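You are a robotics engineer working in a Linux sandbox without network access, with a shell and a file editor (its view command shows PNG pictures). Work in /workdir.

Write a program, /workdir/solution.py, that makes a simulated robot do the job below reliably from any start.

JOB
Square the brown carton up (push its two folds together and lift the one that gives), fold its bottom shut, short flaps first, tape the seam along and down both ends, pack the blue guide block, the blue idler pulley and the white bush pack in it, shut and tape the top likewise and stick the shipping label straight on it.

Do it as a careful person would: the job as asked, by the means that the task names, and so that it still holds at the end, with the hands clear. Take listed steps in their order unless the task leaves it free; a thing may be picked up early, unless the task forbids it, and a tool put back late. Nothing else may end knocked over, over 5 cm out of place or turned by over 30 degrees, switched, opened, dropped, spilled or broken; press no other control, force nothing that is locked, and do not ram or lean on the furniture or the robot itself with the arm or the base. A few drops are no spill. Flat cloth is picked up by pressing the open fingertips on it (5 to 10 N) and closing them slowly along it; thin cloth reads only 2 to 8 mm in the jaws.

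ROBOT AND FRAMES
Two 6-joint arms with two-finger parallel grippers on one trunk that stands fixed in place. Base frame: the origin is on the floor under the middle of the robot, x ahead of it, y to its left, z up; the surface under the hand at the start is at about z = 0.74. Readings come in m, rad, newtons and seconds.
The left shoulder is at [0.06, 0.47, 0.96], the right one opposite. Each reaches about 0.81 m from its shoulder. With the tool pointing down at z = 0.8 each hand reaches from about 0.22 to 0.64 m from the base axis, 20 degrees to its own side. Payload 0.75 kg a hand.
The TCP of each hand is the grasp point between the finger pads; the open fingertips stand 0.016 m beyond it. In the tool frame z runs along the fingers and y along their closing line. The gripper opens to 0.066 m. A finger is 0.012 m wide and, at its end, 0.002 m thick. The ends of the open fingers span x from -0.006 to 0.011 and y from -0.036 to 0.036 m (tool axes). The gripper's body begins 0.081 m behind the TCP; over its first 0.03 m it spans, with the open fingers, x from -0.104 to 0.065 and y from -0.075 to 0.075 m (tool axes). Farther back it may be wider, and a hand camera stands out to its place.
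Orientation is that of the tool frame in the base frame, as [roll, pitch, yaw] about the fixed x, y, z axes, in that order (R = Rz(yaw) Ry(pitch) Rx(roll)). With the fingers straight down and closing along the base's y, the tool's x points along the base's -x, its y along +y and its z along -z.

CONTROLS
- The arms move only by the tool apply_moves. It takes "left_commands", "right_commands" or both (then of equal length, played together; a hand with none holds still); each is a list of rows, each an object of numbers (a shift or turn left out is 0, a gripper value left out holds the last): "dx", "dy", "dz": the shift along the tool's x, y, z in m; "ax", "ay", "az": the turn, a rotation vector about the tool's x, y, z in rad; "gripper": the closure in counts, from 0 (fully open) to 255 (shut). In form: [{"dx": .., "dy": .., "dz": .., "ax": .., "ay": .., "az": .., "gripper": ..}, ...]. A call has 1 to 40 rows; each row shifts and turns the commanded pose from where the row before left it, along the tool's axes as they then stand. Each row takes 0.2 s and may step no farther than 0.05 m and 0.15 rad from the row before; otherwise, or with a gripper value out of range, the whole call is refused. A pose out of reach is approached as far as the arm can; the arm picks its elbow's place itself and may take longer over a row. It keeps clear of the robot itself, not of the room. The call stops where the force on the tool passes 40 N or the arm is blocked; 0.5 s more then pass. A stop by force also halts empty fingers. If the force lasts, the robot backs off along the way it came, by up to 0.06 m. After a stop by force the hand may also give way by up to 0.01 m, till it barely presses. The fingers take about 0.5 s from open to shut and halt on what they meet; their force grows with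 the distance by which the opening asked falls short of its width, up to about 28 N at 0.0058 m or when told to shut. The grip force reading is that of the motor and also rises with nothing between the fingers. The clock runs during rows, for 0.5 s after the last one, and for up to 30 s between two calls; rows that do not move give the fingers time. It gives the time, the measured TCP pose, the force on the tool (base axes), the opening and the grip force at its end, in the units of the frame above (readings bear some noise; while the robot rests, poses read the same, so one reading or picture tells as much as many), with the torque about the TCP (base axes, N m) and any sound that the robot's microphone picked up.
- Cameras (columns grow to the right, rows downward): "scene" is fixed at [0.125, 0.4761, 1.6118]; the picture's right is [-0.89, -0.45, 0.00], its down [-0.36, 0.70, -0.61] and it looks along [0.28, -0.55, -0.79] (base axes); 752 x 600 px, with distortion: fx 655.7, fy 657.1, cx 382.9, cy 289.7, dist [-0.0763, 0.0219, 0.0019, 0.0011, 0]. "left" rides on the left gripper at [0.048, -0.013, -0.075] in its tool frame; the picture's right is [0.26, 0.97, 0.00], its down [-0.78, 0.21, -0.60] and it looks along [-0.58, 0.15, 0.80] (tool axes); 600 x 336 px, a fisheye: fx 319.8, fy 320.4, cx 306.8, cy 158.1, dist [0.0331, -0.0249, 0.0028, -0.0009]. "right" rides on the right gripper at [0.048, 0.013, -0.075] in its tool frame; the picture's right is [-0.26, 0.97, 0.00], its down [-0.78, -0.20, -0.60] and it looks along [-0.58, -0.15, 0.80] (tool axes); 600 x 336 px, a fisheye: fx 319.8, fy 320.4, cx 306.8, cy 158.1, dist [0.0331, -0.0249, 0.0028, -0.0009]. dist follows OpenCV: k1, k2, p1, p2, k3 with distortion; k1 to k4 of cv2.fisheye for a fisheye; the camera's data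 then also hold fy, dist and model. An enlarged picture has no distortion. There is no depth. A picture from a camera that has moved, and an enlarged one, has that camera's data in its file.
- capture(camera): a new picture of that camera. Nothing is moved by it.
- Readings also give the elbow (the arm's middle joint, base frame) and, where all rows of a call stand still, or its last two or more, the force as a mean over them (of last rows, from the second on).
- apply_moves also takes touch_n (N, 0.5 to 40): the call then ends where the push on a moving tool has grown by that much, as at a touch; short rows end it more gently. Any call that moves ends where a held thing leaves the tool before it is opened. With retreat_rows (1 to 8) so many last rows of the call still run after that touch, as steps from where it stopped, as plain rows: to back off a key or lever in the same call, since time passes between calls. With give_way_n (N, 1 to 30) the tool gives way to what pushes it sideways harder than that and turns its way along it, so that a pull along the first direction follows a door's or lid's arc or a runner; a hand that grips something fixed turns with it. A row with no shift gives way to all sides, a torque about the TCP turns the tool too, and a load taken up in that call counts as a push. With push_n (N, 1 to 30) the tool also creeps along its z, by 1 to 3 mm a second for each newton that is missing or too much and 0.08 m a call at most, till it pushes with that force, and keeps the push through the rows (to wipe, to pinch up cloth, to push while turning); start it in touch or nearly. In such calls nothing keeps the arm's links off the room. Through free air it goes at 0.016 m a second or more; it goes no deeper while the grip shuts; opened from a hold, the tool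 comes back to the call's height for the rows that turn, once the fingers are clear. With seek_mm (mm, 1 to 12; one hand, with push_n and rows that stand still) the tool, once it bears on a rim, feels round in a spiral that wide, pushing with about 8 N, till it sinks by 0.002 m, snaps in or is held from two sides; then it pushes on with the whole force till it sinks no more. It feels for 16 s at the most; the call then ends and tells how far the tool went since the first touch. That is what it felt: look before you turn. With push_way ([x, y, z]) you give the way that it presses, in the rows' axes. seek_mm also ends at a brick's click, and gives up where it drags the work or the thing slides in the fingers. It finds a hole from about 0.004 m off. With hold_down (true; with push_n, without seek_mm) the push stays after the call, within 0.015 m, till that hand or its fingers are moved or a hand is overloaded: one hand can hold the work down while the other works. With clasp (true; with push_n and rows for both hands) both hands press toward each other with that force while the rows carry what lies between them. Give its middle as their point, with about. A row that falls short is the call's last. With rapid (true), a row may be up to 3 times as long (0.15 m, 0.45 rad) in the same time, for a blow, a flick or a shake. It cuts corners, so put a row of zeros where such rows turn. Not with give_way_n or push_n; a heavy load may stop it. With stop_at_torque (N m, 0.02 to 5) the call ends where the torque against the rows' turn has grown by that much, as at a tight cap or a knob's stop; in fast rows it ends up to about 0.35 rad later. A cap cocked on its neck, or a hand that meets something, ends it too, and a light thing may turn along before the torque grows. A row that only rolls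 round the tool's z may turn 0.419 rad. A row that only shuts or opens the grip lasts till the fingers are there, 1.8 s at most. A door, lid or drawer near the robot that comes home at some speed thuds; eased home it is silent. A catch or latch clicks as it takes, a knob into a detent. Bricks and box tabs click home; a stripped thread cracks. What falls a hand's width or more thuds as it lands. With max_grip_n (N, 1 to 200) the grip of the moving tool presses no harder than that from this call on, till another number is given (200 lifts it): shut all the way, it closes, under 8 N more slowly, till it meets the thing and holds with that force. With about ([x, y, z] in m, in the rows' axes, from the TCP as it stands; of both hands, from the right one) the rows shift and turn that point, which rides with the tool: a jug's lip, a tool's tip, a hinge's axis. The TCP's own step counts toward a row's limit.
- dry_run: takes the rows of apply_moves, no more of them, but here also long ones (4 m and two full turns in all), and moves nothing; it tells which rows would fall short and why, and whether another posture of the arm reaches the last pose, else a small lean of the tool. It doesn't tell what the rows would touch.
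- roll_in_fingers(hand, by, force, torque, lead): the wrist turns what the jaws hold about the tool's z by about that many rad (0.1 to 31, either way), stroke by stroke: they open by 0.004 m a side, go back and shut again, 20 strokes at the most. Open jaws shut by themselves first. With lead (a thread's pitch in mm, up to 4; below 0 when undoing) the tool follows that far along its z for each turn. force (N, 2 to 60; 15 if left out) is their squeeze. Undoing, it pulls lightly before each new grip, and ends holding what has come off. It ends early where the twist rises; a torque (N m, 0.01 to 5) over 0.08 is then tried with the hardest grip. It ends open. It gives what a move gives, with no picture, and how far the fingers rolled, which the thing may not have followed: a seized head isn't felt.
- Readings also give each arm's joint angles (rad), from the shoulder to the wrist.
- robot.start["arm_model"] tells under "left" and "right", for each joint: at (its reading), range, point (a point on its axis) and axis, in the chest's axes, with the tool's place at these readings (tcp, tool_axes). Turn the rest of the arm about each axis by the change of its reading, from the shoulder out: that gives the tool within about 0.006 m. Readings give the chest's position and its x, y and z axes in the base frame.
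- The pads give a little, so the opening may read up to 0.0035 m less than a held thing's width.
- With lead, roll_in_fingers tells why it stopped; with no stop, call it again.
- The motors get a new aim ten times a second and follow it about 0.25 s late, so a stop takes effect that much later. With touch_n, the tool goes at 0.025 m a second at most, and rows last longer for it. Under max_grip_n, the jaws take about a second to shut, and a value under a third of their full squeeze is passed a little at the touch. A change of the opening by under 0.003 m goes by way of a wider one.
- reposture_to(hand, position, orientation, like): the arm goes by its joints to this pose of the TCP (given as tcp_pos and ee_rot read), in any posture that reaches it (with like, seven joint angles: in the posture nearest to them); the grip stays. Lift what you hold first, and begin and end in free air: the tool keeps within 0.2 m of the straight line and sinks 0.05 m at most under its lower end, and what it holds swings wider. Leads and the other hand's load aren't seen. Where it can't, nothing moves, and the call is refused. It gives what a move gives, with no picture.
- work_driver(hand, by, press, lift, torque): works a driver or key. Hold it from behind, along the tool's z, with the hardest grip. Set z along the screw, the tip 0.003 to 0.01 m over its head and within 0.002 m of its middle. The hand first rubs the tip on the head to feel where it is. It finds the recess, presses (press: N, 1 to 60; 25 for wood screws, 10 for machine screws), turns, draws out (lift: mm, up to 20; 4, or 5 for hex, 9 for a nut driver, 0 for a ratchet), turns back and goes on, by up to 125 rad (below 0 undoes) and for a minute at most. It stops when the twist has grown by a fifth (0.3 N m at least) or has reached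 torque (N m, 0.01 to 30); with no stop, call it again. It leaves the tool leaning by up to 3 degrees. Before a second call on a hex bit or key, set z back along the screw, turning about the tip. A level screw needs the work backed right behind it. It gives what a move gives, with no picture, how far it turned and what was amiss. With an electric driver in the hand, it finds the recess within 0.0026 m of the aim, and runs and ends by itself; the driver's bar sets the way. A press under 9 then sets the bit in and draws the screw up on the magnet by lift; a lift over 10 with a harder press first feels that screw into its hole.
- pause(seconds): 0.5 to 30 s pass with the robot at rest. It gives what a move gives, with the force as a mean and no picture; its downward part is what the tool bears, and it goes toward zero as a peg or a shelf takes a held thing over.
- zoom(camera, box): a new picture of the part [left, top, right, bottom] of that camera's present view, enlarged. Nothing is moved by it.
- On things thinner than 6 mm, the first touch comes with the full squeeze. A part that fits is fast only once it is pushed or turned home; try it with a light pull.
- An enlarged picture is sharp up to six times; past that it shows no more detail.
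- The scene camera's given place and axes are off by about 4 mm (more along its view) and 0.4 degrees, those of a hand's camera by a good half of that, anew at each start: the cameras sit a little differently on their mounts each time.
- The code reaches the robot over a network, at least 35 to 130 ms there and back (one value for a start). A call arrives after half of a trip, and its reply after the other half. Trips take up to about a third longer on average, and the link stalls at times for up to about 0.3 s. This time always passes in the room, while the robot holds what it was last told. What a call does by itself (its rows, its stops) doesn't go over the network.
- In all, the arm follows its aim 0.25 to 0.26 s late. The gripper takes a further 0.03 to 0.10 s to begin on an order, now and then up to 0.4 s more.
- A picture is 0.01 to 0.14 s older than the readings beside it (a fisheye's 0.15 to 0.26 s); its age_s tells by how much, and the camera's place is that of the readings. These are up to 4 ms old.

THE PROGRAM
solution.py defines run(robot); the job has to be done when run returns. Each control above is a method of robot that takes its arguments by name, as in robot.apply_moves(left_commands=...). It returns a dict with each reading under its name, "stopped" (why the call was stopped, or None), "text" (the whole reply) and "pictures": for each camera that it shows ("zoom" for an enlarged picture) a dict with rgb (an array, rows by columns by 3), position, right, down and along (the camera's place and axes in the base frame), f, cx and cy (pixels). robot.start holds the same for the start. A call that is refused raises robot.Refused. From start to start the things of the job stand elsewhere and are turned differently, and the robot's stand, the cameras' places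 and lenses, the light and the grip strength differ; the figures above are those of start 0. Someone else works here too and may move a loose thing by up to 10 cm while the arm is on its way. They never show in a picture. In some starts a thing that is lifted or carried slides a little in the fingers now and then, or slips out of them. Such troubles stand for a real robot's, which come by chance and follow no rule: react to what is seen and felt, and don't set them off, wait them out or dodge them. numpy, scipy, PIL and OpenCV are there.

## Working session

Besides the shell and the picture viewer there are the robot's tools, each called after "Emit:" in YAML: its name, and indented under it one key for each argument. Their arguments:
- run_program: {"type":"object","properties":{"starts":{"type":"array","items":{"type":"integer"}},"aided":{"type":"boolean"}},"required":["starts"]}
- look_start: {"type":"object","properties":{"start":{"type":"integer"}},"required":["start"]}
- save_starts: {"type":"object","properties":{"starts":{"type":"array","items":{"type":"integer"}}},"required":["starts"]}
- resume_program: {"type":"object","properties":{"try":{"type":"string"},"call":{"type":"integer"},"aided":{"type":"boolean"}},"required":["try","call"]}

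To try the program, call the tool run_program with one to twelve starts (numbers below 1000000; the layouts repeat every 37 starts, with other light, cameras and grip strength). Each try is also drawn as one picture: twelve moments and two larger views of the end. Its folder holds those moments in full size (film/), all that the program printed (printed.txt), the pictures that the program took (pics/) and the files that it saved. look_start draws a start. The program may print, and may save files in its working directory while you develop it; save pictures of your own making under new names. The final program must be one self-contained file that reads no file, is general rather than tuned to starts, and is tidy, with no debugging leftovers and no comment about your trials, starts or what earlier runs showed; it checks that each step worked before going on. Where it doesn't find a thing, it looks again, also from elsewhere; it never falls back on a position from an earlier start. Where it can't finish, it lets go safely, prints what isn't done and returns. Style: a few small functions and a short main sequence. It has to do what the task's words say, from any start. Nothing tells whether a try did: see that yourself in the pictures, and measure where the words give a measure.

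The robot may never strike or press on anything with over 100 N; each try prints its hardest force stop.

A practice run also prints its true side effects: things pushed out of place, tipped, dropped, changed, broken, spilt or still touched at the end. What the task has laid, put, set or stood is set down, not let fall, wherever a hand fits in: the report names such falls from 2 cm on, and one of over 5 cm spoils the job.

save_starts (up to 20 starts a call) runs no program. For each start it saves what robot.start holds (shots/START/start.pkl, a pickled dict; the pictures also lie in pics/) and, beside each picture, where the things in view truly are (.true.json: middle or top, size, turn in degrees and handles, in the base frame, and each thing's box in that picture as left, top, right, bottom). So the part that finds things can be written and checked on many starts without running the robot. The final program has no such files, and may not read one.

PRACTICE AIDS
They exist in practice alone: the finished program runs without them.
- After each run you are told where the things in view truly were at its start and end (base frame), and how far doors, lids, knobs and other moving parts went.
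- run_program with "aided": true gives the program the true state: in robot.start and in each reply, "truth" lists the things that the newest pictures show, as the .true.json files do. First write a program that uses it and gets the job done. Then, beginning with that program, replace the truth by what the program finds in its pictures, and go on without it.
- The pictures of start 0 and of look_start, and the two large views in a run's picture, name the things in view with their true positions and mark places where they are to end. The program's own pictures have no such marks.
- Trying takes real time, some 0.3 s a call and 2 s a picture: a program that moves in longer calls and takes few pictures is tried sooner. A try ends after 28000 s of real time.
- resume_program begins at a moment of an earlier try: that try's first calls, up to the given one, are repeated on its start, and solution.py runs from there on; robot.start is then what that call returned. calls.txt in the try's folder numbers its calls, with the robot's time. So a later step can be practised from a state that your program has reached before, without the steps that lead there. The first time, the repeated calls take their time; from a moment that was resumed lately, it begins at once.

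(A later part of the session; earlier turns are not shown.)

```bash
cd /workdir && cat src/d_goods.py src/e_gun.py src/f_erect.py
```

```text
# ------------------------------------------------------------------ the goods

FEEDER = cuboid((-0.057, 0.087), (-0.06, 0.06), (0, LABEL_HEIGHT + 0.003))
WORK_ZONE = cuboid((0.1, 0.53), (-0.7, 0.17), (TABLE - 0.1, TABLE + 0.1))
GRIP_HEIGHT = 0.008


def survey(bench):
    """Find the things of the job and the edges of the table."""
    for thing in (LABEL, *GOODS):
        bench.places[thing.name] = Place(0.42, 0.15, 0)
        bench.find(thing, bench.left, [bench.left], 0.4, 90)
    bench.places[GUN.name] = Place(0.45, -0.55, 0)
    bench.gun_home = bench.find(GUN, bench.right, bench.arms, 0.4)
    bench.stand_clear(bench.arms, WHOLE_TABLE)
    grid = level_grid(vec(0.5, 0.2, TABLE), 80, 0.005)
    bare = cv2.medianBlur(bench.look().sample("table", grid), 5) > 0.5
    bench.table_front = grid[0, bare.sum(axis=0) > 20, 0].min()
    bench.table_left = grid[bare.sum(axis=1) > 20, 0, 1].max()


def hand_points(gap):
    """Points on the outside of the hand, from between its fingertips."""
    fingers = [(x * (0.006 + 0.36 * up), side * (gap / 2 + thickness), -up) for up in np.arange(0, 0.08, 0.007)
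               for thickness in (0.1 * up, 0.003 + 0.43 * up) for x in (-1, 0, 1) for side in (-1, 1)]
    return np.vstack([fingers, cuboid((-0.02, 0.02), np.linspace(-0.075, 0.075, 7), [-0.094]),
                      cuboid([0.065], (-0.03, 0.03), [-0.085])])


def obstacles(bench, thing):
    others = [bench.places[other.name].to_world(other.corners) for other in GOODS
              if other.name != thing.name and other.name in bench.places]
    return [bench.places[LABEL.name].to_world(FEEDER), *others]


def grasps(thing, place):
    """Ways to take the thing across its width, each with how far it is from plain and central."""
    length, width, _ = np.ptp(thing.corners, axis=0)
    play = 0.6 * (length - width)
    for yaw, offset, lean in itertools.product(range(0, 360, 180 if play > 0.005 else 20),
                                               {0, play, -play}, (0, 25, -25)):
        pose = Pose(place.at(offset, 0, GRIP_HEIGHT), pointing(place.yaw + yaw, 90 + lean), min(OPEN, width + 0.016))
        yield pose, abs(offset) / 20 + abs(lean) / 20000


def best_grasp(bench, thing, place):
    """The reachable grasp with most room for the hand."""
    arm, solids, options = bench.left, obstacles(bench, thing), []
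    for pose, oddness in grasps(thing, place):
        joints = arm.posture_for([pose, pose.backed(0.06)])
        if joints is not None:
            room = clearance(pose.to_world(hand_points(pose.gap)), solids)
            options.append((min(room, 0.004) + min(room, 0.02) / 50 - oddness - abs(joints[5]) / 20000, pose))
    if not options:
        raise Failed(f"the {thing.name} is out of reach")
    return max(options, key=lambda option: option[0])[1]


def within_reach(arm, poses, *then):
    """The poses, leant away from the shoulder as far as the arm's reach demands."""
    across = turn(Z, bearing(poses[0].tip - arm.shoulder)) @ Y
    options = ([pose.but(axes=turn(across, -lean) @ pose.axes) for pose in poses] for lean in range(0, 65, 4))
    return next((leant for leant in options if arm.reaches(*leant, *then)), poses)


def overhead(arm, pose, height):
    return within_reach(arm, [pose.slack(height * Z, speed=FAST)], pose)[0]


def hover_and_look(bench, arm, thing, grasp, swing):
    """Look at the thing once more from above its grasp; give its place, or None if it has gone."""
    bench.travel({arm: [overhead(arm, grasp.but(0.05 * grasp.axes[:, 0], gap=OPEN), 0.13), grasp]}, TABLE + 0.17)
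    place, merit = locate(bench.look(arm), thing, bench.places[thing.name], 0.02, swing)
    return place if merit > 0.7 * thing.proof else None


def holds(arm, thing):
    return abs(arm.gap - np.ptp(thing.corners[:, 1]) + 0.002) < 0.007


def pick(bench, thing):
    """Lift the thing with the left hand; give the hand's pose in the thing's frame."""
    arm = bench.left
    for _ in range(5):
        grasp = best_grasp(bench, thing, bench.find(thing, arm, [arm], 0.4, 90))
        place = hover_and_look(bench, arm, thing, grasp, 10)
        if place is None:
            continue
        grasp = best_grasp(bench, thing, place)
        bench.travel({arm: [overhead(arm, grasp.backed(0.05), 0.08), grasp]}, TABLE + 0.13)
        bench.move({arm: [grasp.backed(0.035)]})
        bench.settle(arm)
        out = 0.033 * Z + 0.025 * unit(place.at() - bench.places[LABEL.name].at())
        bench.move({arm: [grasp.but(speed=SLOW)]})
        if arm.pose.tip[2] < grasp.tip[2] + 0.009:
            bench.move({arm: [grasp.but(gap=SHUT), *[grasp.but(gap=SHUT)] * 3, grasp.but(out * Z, gap=SHUT, speed=SLOW),
                              overhead(arm, grasp.but(out, gap=SHUT), 0), overhead(arm, grasp.but(out, gap=SHUT), 0.09)]})
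            if holds(arm, thing):
                return Pose(place.to_local(grasp.tip), place.axes.T @ grasp.axes)
        bench.move({arm: [overhead(arm, grasp, 0.12)]})
    raise Failed(f"the {thing.name} cannot be picked up")


def gripping(place, grip):
    """Where the hand is when the thing that it holds by this grip is at the place."""
    return Pose(place.to_world(grip.tip), place.axes @ grip.axes)


def free_spot(bench, thing, grip):
    """A place beside the work zone with room for the thing and for the hand on it."""
    def merit(place):
        pose, corners = gripping(place, grip), place.to_world(thing.corners)
        margin = min(corners[:, 0].min() - bench.table_front, bench.table_left - corners[:, 1].max(),
                     clearance(corners, [WORK_ZONE]) + 0.01)
        if margin < 0.012 or not bench.left.reaches(pose, pose.but(0.12 * Z)):
            return -1
        room = clearance(np.vstack([corners, pose.to_world(hand_points(OPEN))]), solids)
        return min(room, 0.03) + min(margin, 0.03) / 3 - place.y / 100

    solids = obstacles(bench, thing)
    return max((Place(*spot) for spot in cuboid(np.arange(0.3, 0.57, 0.02), np.arange(0.2, 0.5, 0.02), (0, 90, 180, 270))),
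               key=merit)


def set_aside(bench, thing, grip):
    """Put the thing in the left hand down where there is room."""
    arm, place = bench.left, free_spot(bench, thing, grip)
    down = gripping(place, grip).but(0.002 * Z)
    bench.perform({arm: [down.but(0.12 * Z), down.but(0.04 * Z), down.but(push=-2 * Z, speed=SLOW)]}, TABLE + 0.13)
    bench.move({arm: [down.but(gap=OPEN), down, down.backed(0.04, speed=SLOW), overhead(arm, down.backed(0.04), 0.09)]})
    bench.places[thing.name] = place


def in_the_way(bench, thing):
    return clearance(bench.places[thing.name].to_world(thing.corners), [WORK_ZONE]) < -0.01


def make_room(bench):
    """Move the goods and the tape gun away from where the carton is worked on."""
    for _ in range(8):
        pending = [thing for thing in GOODS if in_the_way(bench, thing)]
        if not pending:
            break
        thing = max(pending, key=lambda thing: bench.places[thing.name].y)
        set_aside(bench, thing, pick(bench, thing))
        bench.find(thing, bench.left, [bench.left], 0.4, 90)
    else:
        raise Failed("the goods cannot be moved out of the way")
# ------------------------------------------------------------------ the tape gun

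GUN_GRIP = Pose(vec(-0.07, -0.027, 0.005), pointing(0, 47, 180))
GUN_HOLD = Pose(vec(-0.063, -0.027, 0.007), pointing(0, 42, 180))
GUN_MASS_CENTRE, GUN_WEIGHT = vec(0.0, -0.015, 0.029), 4.4
GUN_PARK = Place(0.52, -0.61, 0)


def gun_pose(grip, roller, axes, force=ZERO, speed=SLOW):
    """The hand's pose that puts the gun's roller at a point, bears the gun and presses the roller with a force."""
    to_tip, weight = axes @ (grip.tip - ROLLER), GUN_WEIGHT * Z
    twist = np.cross(force, to_tip) + np.cross(axes @ (GUN_MASS_CENTRE - grip.tip), weight)
    return Pose(roller + to_tip, axes @ grip.axes, SHUT, force + weight, twist, speed)


def gun_over(place, grip, height, speed=SLOW):
    return gun_pose(grip, place.to_world(ROLLER) + height * Z, place.axes, speed=speed)


def has_gun(arm):
    return 0.012 < arm.gap < 0.03


def gun_grasp(arm, place):
    """The grasp on the handle, swung a little if the wrist's limits ask for it."""
    grasp = gripping(place, GUN_GRIP).but(gap=0.05)
    swung = [grasp.but(axes=turn(Z, swing) @ grasp.axes) for swing in (0, 3, -3, 6, -6, 9, -9, 12, -12)]
    return next((pose for pose in swung if arm.reaches(pose, pose.but(0.12 * Z))), grasp)


def take_gun(bench):
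    arm = bench.right
    for _ in range(4):
        place = bench.places[GUN.name]
        view = bench.look_closely(arm, place.at(-0.05), 0.3)
        place, merit = locate(view, GUN, place, 0.15, 60) if view else (place, 0)
        if merit < GUN.proof:
            place = bench.find(GUN, arm, [arm], 0.5)
        bench.places[GUN.name], grasp = place, gun_grasp(arm, place)
        bench.perform({arm: [grasp.but(0.12 * Z), grasp.but(0.05 * Z), grasp.but(speed=SLOW)]}, TABLE + 0.2)
        bench.move({arm: [grasp.but(gap=SHUT)] * 4 + [gun_over(place, GUN_GRIP, 0.1)]})
        if has_gun(arm):
            return
        bench.move({arm: [grasp.but(0.12 * Z)]})
    raise Failed("the tape gun cannot be picked up")


def lay_gun(bench, place):
    arm, down = bench.right, gun_grasp(bench.right, place)
    above = gun_over(place, GUN_GRIP, 0.1).but(axes=down.axes)
    bench.perform({arm: [above, above.but(-0.07 * Z), down.but(gap=SHUT, speed=CREEP)]}, arm.aim.tip[2] - 0.03)
    bench.move({arm: [down, down, down.but(0.06 * Z, speed=SLOW), down.but(0.12 * Z)]})
    bench.places[GUN.name] = place


def park_gun(bench):
    if bench.places[GUN.name].to_world(GUN.corners)[:, 1].max() > GUN_PARK.y + 0.07:
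        take_gun(bench)
        lay_gun(bench, GUN_PARK)
# ------------------------------------------------------------------ squaring the carton up

LINED_UP = Place(0.37, -0.235, 0)


def sliding(arm, start, goal, spot):
    """Waypoints that press steep fingertips on a spot of the flat carton and take it to the goal; or None."""
    tips = [start.towards(goal, min(1, 1.6 * share))._replace(yaw=start.towards(goal, share).yaw).at(*spot, 0.012)
            for share in np.linspace(0, 1, 9)]
    tips.append(tips[-1] + 0.006 * unit(tips[-1] - tips[0]))
    for dip, swing in itertools.product((75, 85, 65, 55), (0, 25)):
        way = [Pose(tip, arm.radial(tip, dip, swing), SHUT, -5 * Z, speed=SLOW) for tip in tips]
        way = [way[0].slack(0.06 * Z), way[0].slack(0.015 * Z), way[0].but(speed=CREEP), *way[1:], way[-1].slack(0.06 * Z)]
        if arm.reaches(*way):
            return way
    return None


def slide_flat(bench, start, goal):
    """Slide the flat carton under both hands, or under the right one alone where the left does not reach."""
    spots = [vec(0.11 * cos(angle), 0.17 * sin(angle)) for angle in vec(95, 115, 75, 135, 55) - start.towards(goal, 0.5).yaw]
    plans = [{arm: sliding(arm, start, goal, share * spot) for arm, share in zip(bench.arms, (1, -0.5))} for spot in spots]
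    for plan in *plans, {bench.right: sliding(bench.right, start, goal, (0, 0))}:
        if all(plan.values()):
            return bench.perform(plan, TABLE + 0.15)
    raise Failed("the flat carton is out of reach")


def line_up(bench):
    """Bring the flat carton square in front of the robot, with both folds in reach."""
    for _ in range(6):
        bench.stand_clear(bench.arms, LINED_UP.to_world(FLAT.corners))
        place = find_flat(bench, 0.25)
        if norm(place.at() - LINED_UP.at()) < 0.018 and abs(place.yaw) < 6:
            return place
        slide_flat(bench, place, LINED_UP)
    raise Failed("the flat carton cannot be lined up")


def on_fold(place, angle, ahead=0, down=0, speed=SLOW):
    """The right hand with its upper fingertip in the fold, when the carton is opened by this angle."""
    axes = place.axes @ turn(X, np.interp(angle, (60, 135), (40, -5))) @ pointing(0, 90)
    fold = place.at(0, -SLOT - 2 * HALF_WIDTH * cos(angle), CARD + 2 * HALF_WIDTH * sin(angle))
    return Pose(fold - 0.0075 * axes[:, 1], axes, 0.011, place.axes @ (0, ahead, -down), speed=speed)


def at_fold(place, ahead=0, speed=SLOW):
    """The left hand with its fingertips on the table against the left fold."""
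    axes = place.axes @ turn(X, -41) @ pointing(180, 90)
    return Pose(place.at(0, FOLD + 0.002, 0.001), axes, SHUT, place.axes @ (0, -ahead, -2), speed=speed)


def raise_fold(bench, place):
    """Push the folds together and lift the right one till the walls stand; say whether it gave."""
    left, right = bench.arms
    ends = {left: at_fold(place, 15, CREEP), right: on_fold(place, 2, 15, 2, CREEP)}
    ways = {}
    for arm, end in ends.items():
        beside = end.but(place.axes @ (0, min(0, 0.03 * arm.side), 0), push=-2 * Z)
        ways[arm] = [overhead(arm, beside, 0.1), beside.slack(0.02 * Z, speed=FAST), beside, end.but(push=-2 * Z), end]
    bench.travel({left: ways[left], right: [*ways[right], on_fold(place, 90), on_fold(place, 136)]}, TABLE + 0.15)
    bench.move(ways)
    for stages in ((14, 13, 1), (25, 8, 2), (37, 6, 2), (50, 5, 2)), ((63, 5, 3), (76, 4, 5), (90, 3, 8)):
        bench.move({left: [at_fold(place, ahead) for _, ahead, _ in stages],
                    right: [on_fold(place, *stage) for stage in stages]})
        if norm(left.pose.tip - right.pose.tip) > 2 * FOLD - 0.01:
            bench.move({arm: way[::-1] for arm, way in ways.items()})
            return False
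    return True


def bend_beyond_square(bench, place):
    """Slide the carton clear of the label and fold it over so far that it springs back square."""
    left, right, place = *bench.arms, place.shifted(0, -0.05)
    bench.move({left: [left.aim.slack(0.012 * Z), at_fold(place, 4).but(0.012 * Z)], right: [right.aim, on_fold(place, 90, 2, 5)]})
    bench.move({left: [left.aim.slack(place.axes @ away, speed=FAST) for away in ((0, 0.05, 0.03), (0, 0.2, 0.15))]})
    bench.move({right: [on_fold(place, *stage) for stage in ((102, 1, 8), (114, 0, 7), (126, 0, 6), (134, 0, 5))]})
    bench.wait(5)
    bench.move({right: [*(on_fold(place, angle) for angle in (124, 112, 100)), on_fold(place, 90).but(0.06 * Z)]})


def find_tube(bench):
    """Where the lying carton is, and by what angle it is open."""
    place = bench.places[FLAT.name]
    bench.stand_clear(bench.arms, place.to_world(lying_tube(90).corners))
    view = bench.look()
    sightings = [(*locate(view, lying_tube(angle), place, 0.15, 20), angle) for angle in (2, 20, 40, 60, 75, 83, 90, 97, 105)]
    bench.places[FLAT.name], _, angle = max(sightings, key=lambda sighting: sighting[1])
    return bench.places[FLAT.name], angle


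def square_up(bench):
    for _ in range(4):
        place = line_up(bench).shifted(0, 0.01)
        if raise_fold(bench, place):
            bend_beyond_square(bench, place)
        if find_tube(bench)[1] > 70:
            return
    raise Failed("the carton does not open")


# ------------------------------------------------------------------ carrying the carton

STATION = Place(0.39, -0.162, 40)


class Clasp(NamedTuple):
    """Both hands on the end walls: the open left one rolls the carton, the shut right one is its pivot."""
    place: Place
    height: float
    roll: float = 60
    lean: float = 40

    def towards(self, goal, share):
        return Clasp(self.place.towards(goal.place, share), *((1 - share) * vec(*self[1:]) + share * vec(*goal[1:])))

    def hands(self, squeeze=0, raised=0.0, apart=0.0, speed=SLOW):
        along, axes = self.place.axes @ Y, self.place.axes @ turn(Y, self.roll) @ pointing(-90, self.lean)
        middle, half = self.place.at(z=self.height + raised), (HALF_LENGTH + 0.006 + apart) * along
        return (Pose(middle + half, axes, 0.06, -squeeze * along, speed=speed),
                Pose(middle - half, pointing(80 + self.place.yaw / 2, 30), SHUT, squeeze * along, speed=speed))


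def carry(bench, start, goal, squeeze=14):
    """Clasp the carton, lift it as high as its roll needs and set it down again."""
    def plan(*stages):
        return dict(zip(bench.arms, zip(*stages)))

    level = 0.19 if start.roll != goal.roll else start.height + 0.012
    way = [start.towards(goal, share)._replace(height=level).hands(squeeze, speed=0.1) for share in np.linspace(0, 1, 9)]
    there = [start.hands(0, 0.13, 0.05), start.hands(0, 0.015, 0.025, FAST), start.hands(), start.hands(squeeze), *way]
    down = [goal.hands(squeeze, -0.005), goal.hands()]
    bench.travel(plan(*there, *down), HIGH)
    for stages in there, down, [goal.hands(0, 0.015, 0.025), goal.hands(0, 0.15, 0.05, FAST)]:
        bench.move(plan(*stages))
    bench.places[FLAT.name] = goal.place


def stand_on_end(bench):
    tube = bench.places[FLAT.name]
    lying = Clasp(tube.shifted(0, HALF_WIDTH), HALF_WIDTH, -90, 2 - tube.yaw)
    carry(bench, lying, Clasp(STATION, FLAT_SIDE, 0, 35), 9)
```

```bash
cd /workdir && cat src/g_flaps.py src/h_tape.py src/i_pack.py src/z_main.py; cat build.py hook.py lg.sh
```

```text
# ------------------------------------------------------------------ the flaps

BOTTOM_UP, UPRIGHT, RIDGE = WALL + FLAP + 0.001, WALL + CARD, 0.053


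def on_short_flap(arm, place, top, angle, force=0):
    """A shut hand on the short flap at its end of the carton, when that is folded in by an angle."""
    flap = place.axes @ turn(X, arm.side * angle)
    tip = place.at(0, arm.side * (HALF_LENGTH + 0.002), top - CARD) + flap @ (0, 0.005 * arm.side, 0.055)
    axes = pointing(place.yaw - 90 * arm.side, 62 - 4 * arm.side)
    return Pose(tip, axes, SHUT, flap @ (0, -arm.side * force, 0), speed=SLOW)


def on_long_flap(arm, place, top, angle, inwards=0, down=0, radius=None):
    """The left hand on the far long flap or the right hand on the near one, folded in by an angle."""
    flap = place.axes @ turn(Y, -arm.side * angle)
    tip = place.at(arm.side * HALF_WIDTH, 0, top) + flap @ (0.005 * arm.side, 0, radius or np.interp(angle, (40, 90), (0.068, 0.055)))
    axes = arm.radial(place.at(), 49 - 5 * arm.side, -8 - 8 * arm.side)
    return Pose(tip, axes, SHUT, place.axes @ (-arm.side * inwards, 0, -down), speed=SLOW)


def fold_pair(bench, on_flap, place, top, stages, seconds):
    """Fold two facing flaps in, hold them while the creases set, and let them rise in the last three stages."""
    ways = {arm: within_reach(arm, [on_flap(arm, place, top, *stage) for stage in own]) for arm, own in zip(bench.arms, stages)}
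    bench.perform({arm: [overhead(arm, way[0], 0.06), *way[:-3]] for arm, way in ways.items()}, TABLE + top + 0.11)
    bench.wait(seconds)
    bench.move({arm: [*way[-3:], overhead(arm, way[-1], 0.08)] for arm, way in ways.items()})


def fold_short(bench, place, top):
    stages = [[-20], [0], *([angle, 5] for angle in range(13, 134, 15)), [110], [90], [70]]
    fold_pair(bench, on_short_flap, place, top, [stages, stages], 10)


def fold_long(bench, place, top):
    """Each hand in turn folds its flap while the other one backs the opposite wall up."""
    arc = [(0, 0, 0), (10, 6, 0), (25, 7.5, 2), (38, 7, 4), (51, 5.5, 6), (64, 3.5, 7), (77, 1.5, 8), (90, 0, 9)]
    folding = [[-20], [-15], *arc, [90], [70], [45]]
    beside = [[-20], (-70, 0, 0, 0.02), (0, 0, 0, -0.008)]
    backing = [*beside, *((0, inwards, 0, -0.008) for _, inwards, _ in arc[1:]), *beside[::-1]]
    fold_pair(bench, on_long_flap, place, top, [folding, backing], 4)
    fold_pair(bench, on_long_flap, place, top, [backing, folding], 4)


def find_box(bench, height, ridge=0):
    place = bench.places[FLAT.name]
    bench.stand_clear(bench.arms, place.to_world(standing_box(height).corners))
    return bench.find(standing_box(height, ridge), None, [], 0.15, 30)


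def close_flaps(bench, top):
    fold_short(bench, find_box(bench, top + FLAP), top)
    fold_long(bench, find_box(bench, top + FLAP), top)
    find_box(bench, top, RIDGE)
# ------------------------------------------------------------------ taping

ROLLER_RADIUS, HANDLE_END = 0.013, vec(-0.18, -0.027, 0.029)
SHOWN = -0.135, 0.045, 95


def rolling(hold, place, top, along, up, slant, forwards=0, down=0):
    """The gun with its roller by the seam, slanted up from the seam's direction and pressed on."""
    axes = place.axes @ turn(X, slant) @ np.column_stack([-Y, Z, -X])
    return gun_pose(hold, place.at(0, along, top + up), axes, place.axes @ (0, forwards, -down))


def tape_ways(hold, place, top):
    """For the right end, the top and the left end: the gun's way there, its way along, and which way it presses."""
    edge, lift = HALF_LENGTH + CARD, ROLLER_RADIUS
    end = edge + lift
    faces = (([(-end - 0.03, 0.02, 148), (-end - 0.02, -0.042, 148), (-end, -0.042, 148, 8)],
              [(-end, 0.008, 150, 8), (-end, 0.03, 145, 4)], Y),
             ([(-0.1, 0.03, 115), (-0.1, lift, 98, 0, 11)], [(-0.04, lift, 88, 0, 11)], -Z),
             ([], [(edge, lift, 80, 0, 11)], -Z),
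             ([(end + 0.004, lift, 60), (end + 0.002, -0.01, 38), (end - 0.006, -0.014, 33, -8)],
              [(end - 0.006, -0.055, 33, -8), (end + 0.02, -0.055, 35), (end + 0.07, -0.05, 60), (end + 0.1, 0, 80)], -Y))
    return [([rolling(hold, place, top, *stage) for stage in there], [rolling(hold, place, top, *stage) for stage in along],
             place.axes @ way) for there, along, way in faces]


def pressing_top(arm, place, top, x, y, swing, gap, force):
    """Waypoints that bring the fingertips down on the shut carton."""
    down = Pose(place.at(x, y, top + 0.006), arm.radial(place.at(), 48 + min(swing, 0) / 3, swing), gap, -force * Z, speed=SLOW)
    return within_reach(arm, [down.slack(0.09 * Z), down.slack(0.05 * Z), down.but(0.02 * Z), down])


def seen_hold(bench, place, top):
    """How the gun lies in the right hand, from where the left camera sees its roller over the seam; or None."""
    def mean(colour, shifts, *ranges):
        return view.sample(colour, place.to_world(shifts[:, None] + cuboid(*ranges))).mean(axis=1)

    def taped(across, low, high):
        return mean("tape", shifts, across, [SHOWN[0]], top + SHOWN[1] + np.arange(low, high, 0.002))

    view = bench.look(bench.left)
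    shifts = cuboid(np.arange(-0.05, 0.05, 0.001), [0], np.arange(-0.03, 0.03, 0.002))
    band, flank, level = np.arange(-0.022, 0.023, 0.002), np.arange(0.025, 0.032, 0.002), shifts[::30] * (0.4, 0, 0)
    merit = taped(band, -0.01, 0.02) - taped([*flank, *-flank], -0.01, 0.02) - taped(band, -0.022, -0.013)
    if merit.max() < 0.4:
        return None
    seam = level[mean("light", level, [0], np.arange(-0.115, -0.07, 0.003), [top]).argmin()]
    across, _, up = shifts[merit.argmax()] - seam - (bench.right.pose.tip - bench.right.aim.tip) @ place.axes
    droop = rotation(-Y * across / (ROLLER - HANDLE_END)[0])
    return Pose(HANDLE_END + droop @ (GUN_HOLD.tip - HANDLE_END) + up * X, droop @ GUN_HOLD.axes)


def roll_tape(bench, faces, aside):
    """Roll the gun over the faces unless it snags or is lost; the left hand steps aside for it half way."""
    left, right = bench.arms

    def follows(way):
        return bench.move({right: way}) and has_gun(right) and (right.aim.tip - right.pose.tip) @ faces[0][2] < 0.03

    for there, along, push in faces:
        if there:
            right.trim = ZERO
            if not follows(there):
                return
        else:
            bench.move({left: aside})
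        bench.bear(right, push)
        if not follows(along):
            return


def run_tape(bench, place, top):
    left, right = bench.arms
    shown = rolling(GUN_HOLD, place, top, *SHOWN)
    astride = pressing_top(left, place, top, 0, 0.07, 15, OPEN, 16)
    aside = pressing_top(left, place, top, 0.065, 0.02, -25, SHUT, 16)
    bench.travel({left: astride + aside}, TABLE + top + 0.11)
    bench.move({left: astride})
    take_gun(bench)
    bench.travel({right: sum((there + along for there, along, _ in tape_ways(GUN_HOLD, place, top)), [shown])}, shown.tip[2])
    hold = seen_hold(bench, place, top)
    if hold:
        roll_tape(bench, tape_ways(hold, place, top), [astride[1], astride[1].but(gap=SHUT), *aside[1:]])
    bench.move({right: [rolling(GUN_HOLD, place, top, np.clip(place.to_local(right.aim.tip)[1], -0.18, 0.18), 0.07, 90)]})
    bench.move({left: [overhead(left, left.aim, 0.09)]})


def tape_seam(bench, top):
    place = find_box(bench, top, RIDGE)
    run_tape(bench, place, top)
    lay_gun(bench, GUN_PARK)
    find_box(bench, top)
# ------------------------------------------------------------------ packing

PACKING = Place(0.37, -0.015, 28)
STOW_LEAN, HAND_WAIST = 20, vec(-0.02, 0, -0.107)
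BERTHS = {BLOCK.name: (1, 0, 0), PULLEY.name: (-1, -0.012, -15), PACK.name: (-1, 0.014, 9)}


def turn_over(bench):
    carry(bench, Clasp(find_box(bench, BOTTOM_UP), 0.12, 40, 20), Clasp(PACKING, 0.069, -140, -40))


def stowing(thing, box):
    """The way down to the thing's berth. The hand is as wide as the carton, so it enters one side at a time."""
    def at(height, across, pitch):
        axes = box.axes @ turn(Y, -side * STOW_LEAN) @ pointing(-90, 90 + pitch)
        return Pose(box.at(side * across, along, height) - axes @ HAND_WAIST * (1, 1, 0), axes, speed=SLOW)

    (side, along, last_pitch), (length, width, _) = BERTHS[thing.name], np.ptp(thing.corners, axis=0)
    floor = 2 * CARD + GRIP_HEIGHT + (width * sin(STOW_LEAN) + length * abs(sin(last_pitch)) / 2) / 2
    return [at(0.24, 0, -16), at(0.22, 0, -16), at(0.17, 0, -12), at(0.145, 0.007, -10), at(0.118, 0.007, -8),
            at(0.095, -0.006, -6), at(0.06, -0.004, last_pitch), at(floor, 0, last_pitch)]


def stow(bench, thing, box):
    """Set the thing in the left hand down in the carton; say whether it got there."""
    arm, way = bench.left, stowing(thing, box)
    bench.travel({arm: way}, way[0].tip[2])
    bench.move({arm: way[:2]})
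    bench.settle(arm)
    bench.move({arm: way[2:]})
    arrived = holds(arm, thing) and arm.pose.tip[2] < way[-1].tip[2] + 0.011
    if arrived:
        bench.move({arm: [way[-1].but(gap=np.ptp(thing.corners[:, 1]) + 0.011)] * 3})
    bench.move({arm: way[-2::-1]})
    return arrived


def pack(bench, thing):
    for _ in range(5):
        box, grip = find_box(bench, UPRIGHT + FLAP), pick(bench, thing)
        plain = abs(grip.tip[0]) < 0.003 and grip.axes[2, 2] < -0.99
        if plain and stow(bench, thing, box):
            del bench.places[thing.name]
            return
        if holds(bench.left, thing):
            set_aside(bench, thing, grip)
    raise Failed(f"the {thing.name} does not go into the carton")


def pack_all(bench):
    for thing in GOODS:
        pack(bench, thing)
    bench.look_closely(bench.left, bench.places[FLAT.name].at(), 0.36)


def bring_back(bench):
    carry(bench, Clasp(find_box(bench, UPRIGHT + FLAP), 0.075), Clasp(STATION, 0.075))
STEPS = [("find the carton", calibrate), ("find the other things", survey), ("make room", make_room),
         ("park the gun", park_gun), ("square the carton up", square_up), ("stand it on end", stand_on_end),
         ("fold the bottom", lambda b: close_flaps(b, BOTTOM_UP)), ("tape the bottom", lambda b: tape_seam(b, BOTTOM_UP)),
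         ("turn it over", turn_over), ("pack", pack_all), ("back", bring_back),
         ("fold the top", lambda b: close_flaps(b, UPRIGHT)), ("tape the top", lambda b: tape_seam(b, UPRIGHT))]
"""build.py final | lib | [run_dir step] [stop=step] [x=func]: writes sol.py and solution.py (x: function of extra.py run at the end)"""
import sys,glob
src='\n\n'.join(open(f).read() for f in sorted(glob.glob('/workdir/src/*.py')))
open('/workdir/sol.py','w').write(src)
a=[x for x in sys.argv[1:] if '=' not in x]; o=dict(x.split('=') for x in sys.argv[1:] if '=' in x)
if a==['lib']: sys.exit()
if a!=['final']:
    if a:
        o['step']=a[-1]; o['resume']=[]
        for d in a[:-1]:
            for f in sorted(glob.glob(f'/workdir/runs/{d}/state/{a[-1]}@*.pkl') or glob.glob(f'/workdir/runs/{d}_*/state/{a[-1]}@*.pkl')):
                o['resume'].append(f); print('try',f.split('/')[-3],'call',int(f.split('@')[1][:-4]))
    src=f"import sys; sys.path.insert(0,'/workdir')\nimport hook\nhook.OPT={o!r}\nrun=hook.run\n"
open('/workdir/solution.py','w').write(src)
import sys,os,pickle,time,traceback,shutil
import sol
from sol import *
np.set_printoptions(precision=3,suppress=True,linewidth=220)
OPT={}
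class S: th=2; C=None; stale=''; n=0; T={}; fresh=set(); clock=0; log=None; b=None
def log(*a): print(*a,file=S.log,flush=True)
def say(*a): print(*a); log(*a)
def mm(v): return ','.join('%.0f'%(1000*x) for x in v)
def who():
    f=sys._getframe(2); o=[]
    while f and len(o)<2:
        if f.f_code.co_name not in ('call','send','play','move','travel','perform','look','run','<lambda>','call_','play_','move_','<module>','_run_code','_run_module_as_main','_run_module_code','run_path'): o.append(f.f_code.co_name)
        f=f.f_back
    return '<'.join(o)
def tplaces(T):
    o={}
    for th,k,dy,off in ((BLOCK,'blue guide block',90,0),(PULLEY,'blue idler pulley',0,0),(PACK,'white bush pack',0,0),(LABEL,'shipping label',90,0),(FLAT,'brown carton',90,(0,-.085)),(GUN,'red tape gun',0,0)):
        if k not in T: continue
        t=T[k]; p=Place(*t['centre'][:2],t['yaw']+dy)
        if off: p=Place(*p.at(*off)[:2],p.yaw)
        if th is GUN: p=Place(*Place(*t['handles'][0][:2],p.yaw).at(.124,.027)[:2],p.yaw)
        o[th.name]=p
    return o
def cpose(T,fresh=None):
    """true middle of the walls, axes (bottom->top, toward left wall, front->back) and wall angle"""
    fresh=fresh or S.fresh or set(T); th=S.th
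    for n,f in (('left wall',0),('right wall',0),('back wall',180)):
        if n in fresh: th=S.th=abs(f-T[n]['now'])
    u=vec(0,-cos(th),sin(th)); n=vec(0,sin(th),cos(th))*.00175; A=[];B=[]
    for w,c,h in (('front',-.085*u-.00175*Z,.0505),('back',.085*u+.00175*Z,.0505),('left',.12*Y+n,.047),('right',-.12*Y-n,.047)):
        for k,key,p in (('brown carton' if w=='front' else w+' wall','centre',c),(w+' top flap','pivot',c+h*X),(w+' bottom flap','pivot',c-h*X)):
            if k in fresh: A.append(p); B.append(T[k][key])
    A=np.array(A);B=np.array(B)
    if len(A)>2 and np.linalg.svd(A-A.mean(0))[1][1]>.01:
        R=Rotation.align_vectors(B-B.mean(0),A-A.mean(0))[0].as_matrix(); S.C=(B.mean(0)-R@A.mean(0),R); S.stale=''
    else: S.stale='?'
    return S.C
def truth():
    T=S.T; o=''
    if T and cpose(T):
        c,R=S.C; o+=f"C{S.stale} {mm(c)} y{wrap(bearing(R[:,1])-90):.0f} up{np.degrees(np.arctan2(R[2,0],R[2,2])):.0f} p{np.degrees(np.arcsin(R[2,1])):.0f} w{S.th:.0f}"
    for n in sorted(S.fresh):
        if abs(T[n].get('now',0))>=1 and 'wall' not in n: o+=' %s%d'%(''.join(w[0] for w in n.split()[:2]),T[n]['now'])
    return o
_call,_play,_locate=Rig.call,Rig.play,sol.locate
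def call_(s,control,**k):
    if control=='reposture_to': log('    FLIP',k['hand'],who())
    r=_call(s,control,**k); S.n+=1; S.clock=r.get('clock',S.clock)
    if 'truth' in r:
        S.fresh={t['name'].replace('brown carton ','') for t in r['truth']}
        for t in r['truth']: S.T[t['name'].replace('brown carton ','')]=t
    known=('left_','right_','chest','clock','truth','pictures','text','stopped','left joints allow','right joints allow','taken','stops so')
    ex={a:b for a,b in r.items() if not a.startswith(known) and 'times;' not in a}
    if ex or r['stopped']: (log if list(ex)==['heard'] and not r['stopped'] else say)('  ! call',S.n,who(),r['stopped'] or '',ex)
    if control=='apply_moves' and 'scene' in r.get('pictures',{}): cv2.imwrite(f'my/m{S.n:03d}.jpg',r['pictures']['scene']['rgb'][:,:,::-1])
    if control=='capture':
        c=k['camera']; p=r['pictures'][c]; cv2.imwrite(f'my/{S.n:03d}_{c}.png',p['rgb'][:,:,::-1])
        pickle.dump({'cam':{k:v for k,v in p.items() if k!='rgb'},'T':S.T,'fresh':S.fresh,'b':s,'who':who()},open(f'my/{S.n:03d}_{c}.pkl','wb')); log(f'[{S.n}] pic {c}',who())
    return r
def play_(s,orders):
    ok=_play(s,orders); o=f'[{S.n}] {S.clock:.0f}s {who()}'
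    for a in s.arms:
        if a in orders or a.aim.push.any(): o+=f' | {a.name[0]} {mm(a.pose.tip)} e {mm(a.pose.tip-a.aim.tip)} f {mm(a.force/1000)} o{a.gap*1000:.0f}'
    g=S.T.get('red tape gun')
    if 'red tape gun' in S.fresh and 60<g['tilt']<120 and cpose(S.T):
        c,R=S.C; P=Place(c[0],c[1],wrap(bearing(R[:,1])-90,180)); h=P.to_local(vec(*g['handles'][0])); d=P.to_local(vec(*g['centre']))-h
        sl=np.degrees(np.arctan2(-d[2],-d[1]))+10.2; r=h+turn(X,sl)@vec(0,-.234,-.034); r[0]=h[0]+2.4*d[0]
        n=P.axes.T@s.right.pose.axes@GUN_GRIP.axes.T@X
        o+=f" ROLLER {mm(r-Z*(c[2]-TABLE+.0525))} sl{sl:.0f} hand{np.degrees(np.arctan2(-n[2],-n[1])):.0f} F {mm(P.axes.T@s.right.force/1000)} t{g['tilt']}"
    else:
      for a in s.arms:
        for k in ('red tape gun','blue guide block','blue idler pulley','white bush pack','shipping label'):
            if k in S.fresh and a.gap<.06 and norm(a.pose.tip-S.T[k]['centre'])<.1: o+=f" <{k.split()[-1]} "+' '.join(mm((x-a.pose.tip)@a.pose.axes) for x in [S.T[k]['centre']]+S.T[k].get('handles',[]))+f" t{S.T[k]['tilt']}>"
    log(o,'||',truth()); return ok
def locate_(view,thing,place,reach,swing):
    p,m=_locate(view,thing,place,reach,swing); t=tplaces(S.T).get(thing.name)
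    if 'carton' in thing.name and S.T and cpose(S.T):
        c,R=S.C; t=Place(c[0],c[1],bearing(R[:,1])-90)
        if thing.corners[:,0].max()>.13: t=Place(*t.at(0,-.085*(1-cos(S.th)))[:2],t.yaw)
    if 'fit_errors' not in who(): log(f'    see {thing.name}{thing.corners[:,2].max()*1000:.0f} {mm(p[:2])} y{p.yaw:.1f} m{m:.2f}',f'ERR {mm(vec(*p[:2])-t[:2])} y{wrap(p.yaw-t.yaw,180):.1f}' if t else '')
    return p,m
_fit=sol.fit_errors
def fit_(b,views,place):
    r=_fit(b,views,place); log('    FIT',len(views),round(r*1e3,2),[mm(a.joint_error) for a in b.arms],[mm(a.camera_error) for a in b.arms],mm(b.scene_error)); return r
sol.fit_errors=fit_
Rig.__getstate__=lambda s:{k:v for k,v in s.__dict__.items() if k!='robot'}
_move=Rig.move
def move_(s,plan):
    if not any(w in who() for w in OPT.get('fine','-').split(',')): return _move(s,plan)
    for i in range(max(map(len,plan.values()))):
        ok=_move(s,{a:[p[min(i,len(p)-1)]] for a,p in plan.items()})
        if 'snap' in OPT:
            for c in OPT['snap'].split(','): s.call('capture',camera=c)
        if not ok: break
    return ok
def run(robot):
    Rig.move=move_
    Rig.call,Rig.play,sol.locate=call_,play_,locate_
    os.makedirs('my',exist_ok=True); os.makedirs('state',exist_ok=True); S.log=open('log.txt','w'); shutil.copy('/workdir/sol.py','sol.txt')
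    steps=getattr(sol,'STEPS',[]); first=0
    if 'resume' in OPT:
        c=[pickle.load(open(f,'rb')) for f in OPT['resume']]
        b,S.n,S.T=min(c,key=lambda x:sum(norm(a.read_tcp-robot.start[a.name+'_tcp_pos']) for a in x[0].arms)); b.robot=robot; b.places.setdefault('carton',b.places.get('flat carton')); first=int(OPT['step'])
    else:
        b=Bench(robot)
        for t in robot.start.get('truth',[]): S.T[t['name'].replace('brown carton ','')]=t
    S.b=b
    def keep(i):
        if i!=first: b.wait(.5)
        pickle.dump((b,S.n,S.T),open(f'state/{i}@{S.n}.pkl','wb'))
    try:
        for i in range(first,int(OPT.get('stop',len(steps)))+1):
            keep(i)
            if i==int(OPT.get('stop',len(steps))): break
            log('=====',i,steps[i][0]); steps[i][1](b)
        if 'x' in OPT:
            import extra; getattr(extra,OPT['x'])(b)
        say(f'DONE {S.clock:.0f}s call {S.n}',truth())
    except Failed as e: say(f'FAILED step {i} call {S.n} {S.clock:.0f}s:',e,truth()); log(traceback.format_exc())
    except Exception: say(traceback.format_exc()[-900:])
def view(f):
    d=pickle.load(open(f[:-3]+'pkl','rb')); b=d['b']; n=f.split('_')[-1][:-4]
    v=View(dict(d['cam'],rgb=cv2.imread(f[:-3]+'png')[:,:,::-1]),b.tints[n],getattr(b,n,None)).correct(b.scene_error); v.d=d; return v
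_ot=Arm.legs_to
def ot_(a,poses,over):
    try: return _ot(a,poses,over)
    except Failed:
        for p in poses: log('   ',mm(p.tip),'STAND' if p.meets_stand() else '',*['%.2f %s'%(a.margin(q),q.round(1)) for q in a.postures(p)])
        raise
Arm.legs_to=ot_
#!/bin/bash
# lg.sh run [from-call] [lines]
f=$(ls -d /workdir/runs/$1* | head -1)/log.txt
awk -v n=${2:-0} '/^\[/{k=substr($1,2)+0} k>=n' $f | grep -v ' pic \|stand_clear' | sed '/^Traceback/,$d' | sed -E 's/s [a-z_<>]+ \|/ |/; s/ \|\| / /' | cut -c1-260 | head -${3:-60}
```

```bash
cd /workdir && ls runs | tail -8; ls runs/087_start0/state; grep -n '=====' runs/087_start0/log.txt; ./lg.sh 087_start0 96 34
```

```text
083_start0
084_start0
085_start0
086_start0
087_start0
087_start1
087_start2
087_start4
0@0.pkl
1@47.pkl
2@61.pkl
3@82.pkl
4@92.pkl
1:===== 0 find the carton
35:===== 1 find the other things
48:===== 2 make room
69:===== 3 park the gun
79:===== 4 square the carton up
257:    log('=====',i,steps[i][0]); steps[i][1](b)
[98] 186 | l 409,12,814 e 2,-2,2 f -3,3,-0 o0 | r 423,-239,814 e 0,1,2 f -0,-0,2 o0 C 420,-150,747 y0 up0 p0 w2
[99] 192 | l 360,-69,805 e 2,2,-7 f 0,-0,-3 o0 | r 375,-323,816 e 4,2,4 f 0,0,-2 o0 C 385,-225,747 y-2 up0 p0 w2
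    see carton11 384,-230 y-1.0 m0.67 ERR -1,-5 y1.1
[105] 204 | l 583,198,1078 e 195,211,237 f -2,1,0 o0 | r 382,-457,845 e 2,3,1 f -0,-0,2 o11 C 385,-225,747 y-2 up-0 p-0 w2
    FLIP left reposture<<genexpr>
[107] 208 | l 386,-14,839 e -2,-1,-2 f -2,2,1 o0 C 385,-225,747 y-2 up0 p0 w2
[108] 212 | l 391,-15,741 e 3,-2,0 f -0,19,4 o0 | r 385,-431,745 e 4,-1,-0 f 2,-17,-1 o8 C 386,-217,747 y-2 up0 p0 w2
[109] 216 | l 392,-15,741 e 4,-3,0 f -1,6,4 o0 | r 384,-369,870 e 3,0,1 f 0,-4,0 o10 C 386,-186,810 y-2 up-0 p0 w52
[110] 218 | l 392,-15,740 e 4,-2,-1 f -2,6,4 o0 | r 386,-265,910 e 3,-4,-0 f -5,-6,8 o10 C 386,-134,830 y-3 up-0 p0 w91
[111] 220 | l 387,-62,746 e -0,1,-7 f -3,8,1 o0 | r 385,-314,910 e 3,-3,-1 f 4,-3,1 o10 C 384,-182,832 y-2 up0 p2 w91
[112] 222 | l 393,137,900 e 3,-1,-3 f 3,-2,-2 o0 | r 383,-311,910 e 0,1,-1 f 3,0,-2 o11 C 386,-173,782 y2 up0 p-0 w27
[113] 225 | r 384,-195,864 e -0,-1,-3 f -3,-2,0 o11 C 386,-173,782 y2 up0 p-0 w27
[115] 234 | r 385,-311,975 e 2,1,5 f 1,0,-2 o11 C 386,-173,782 y2 up0 p-0 w27
    FLIP left reposture<<genexpr>
    see carton8 398,-253 y2.0 m0.21 ERR 12,-71 y-0.2
    see carton60 389,-197 y3.0 m0.49 ERR 3,-15 y0.8
    see carton111 379,-183 y1.5 m0.67 ERR -7,-1 y-0.7
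    see carton149 379,-186 y0.5 m0.60 ERR -7,-4 y-1.7
    see carton166 376,-197 y1.5 m0.50 ERR -10,-15 y-0.7
    see carton171 379,-223 y3.0 m0.41 ERR -7,-41 y0.8
    see carton172 379,-243 y3.0 m0.42 ERR -7,-61 y0.8
    see carton171 381,-264 y4.0 m0.41 ERR -5,-82 y1.8
    see carton166 387,-292 y4.5 m0.40 ERR 0,-109 y2.3
    see carton11 397,-252 y1.5 m0.25 ERR 11,-69 y-0.7
    see carton11 394,-251 y3.0 m0.25 ERR 8,-69 y0.8
[127] 254 | r 322,-197,1009 e 3,-1,1 f -4,-2,-0 o66 C 386,-173,782 y2 up-0 p-0 w27
    see carton11 348,-136 y-83.0 m0.42 ERR -38,46 y-85.3
[132] 263 | l 461,-49,821 e 6,-7,9 f -4,5,1 o0 | r 299,-182,816 e 4,1,4 f 0,1,1 o0 C 385,-175,777 y2 up0 p-0 w23
[133] 271 | l 291,-124,815 e 6,-4,3 f -0,0,-2 o0 | r 418,-297,814 e 4,1,2 f 1,-0,-2 o0 C 410,-212,747 y64 up0 p-0 w2
    see carton11 408,-217 y-116.5 m0.75 ERR -2,-5 y-0.5
[139] 283 | l 303,-108,819 e 9,-3,7 f -1,3,1 o0 | r 465,-272,814 e 0,1,2 f -1,-1,2 o0 C 410,-212,747 y64 up-0 p-0 w2
[140] 290 | l 430,-82,811 e 5,1,-1 f -0,-1,-2 o0 | r 343,-309,816 e 3,3,4 f -1,0,-3 o0 C 381,-235,747 y8 up-0 p-0 w2
    see carton11 377,-241 y7.5 m0.69 ERR -4,-6 y-0.8
[146] 303 | l 356,-79,823 e 4,-6,11 f 0,1,2 o0 | r 391,-323,814 e 1,3,2 f -1,0,0 o0 C 381,-235,747 y8 up-0 p-0 w2
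```

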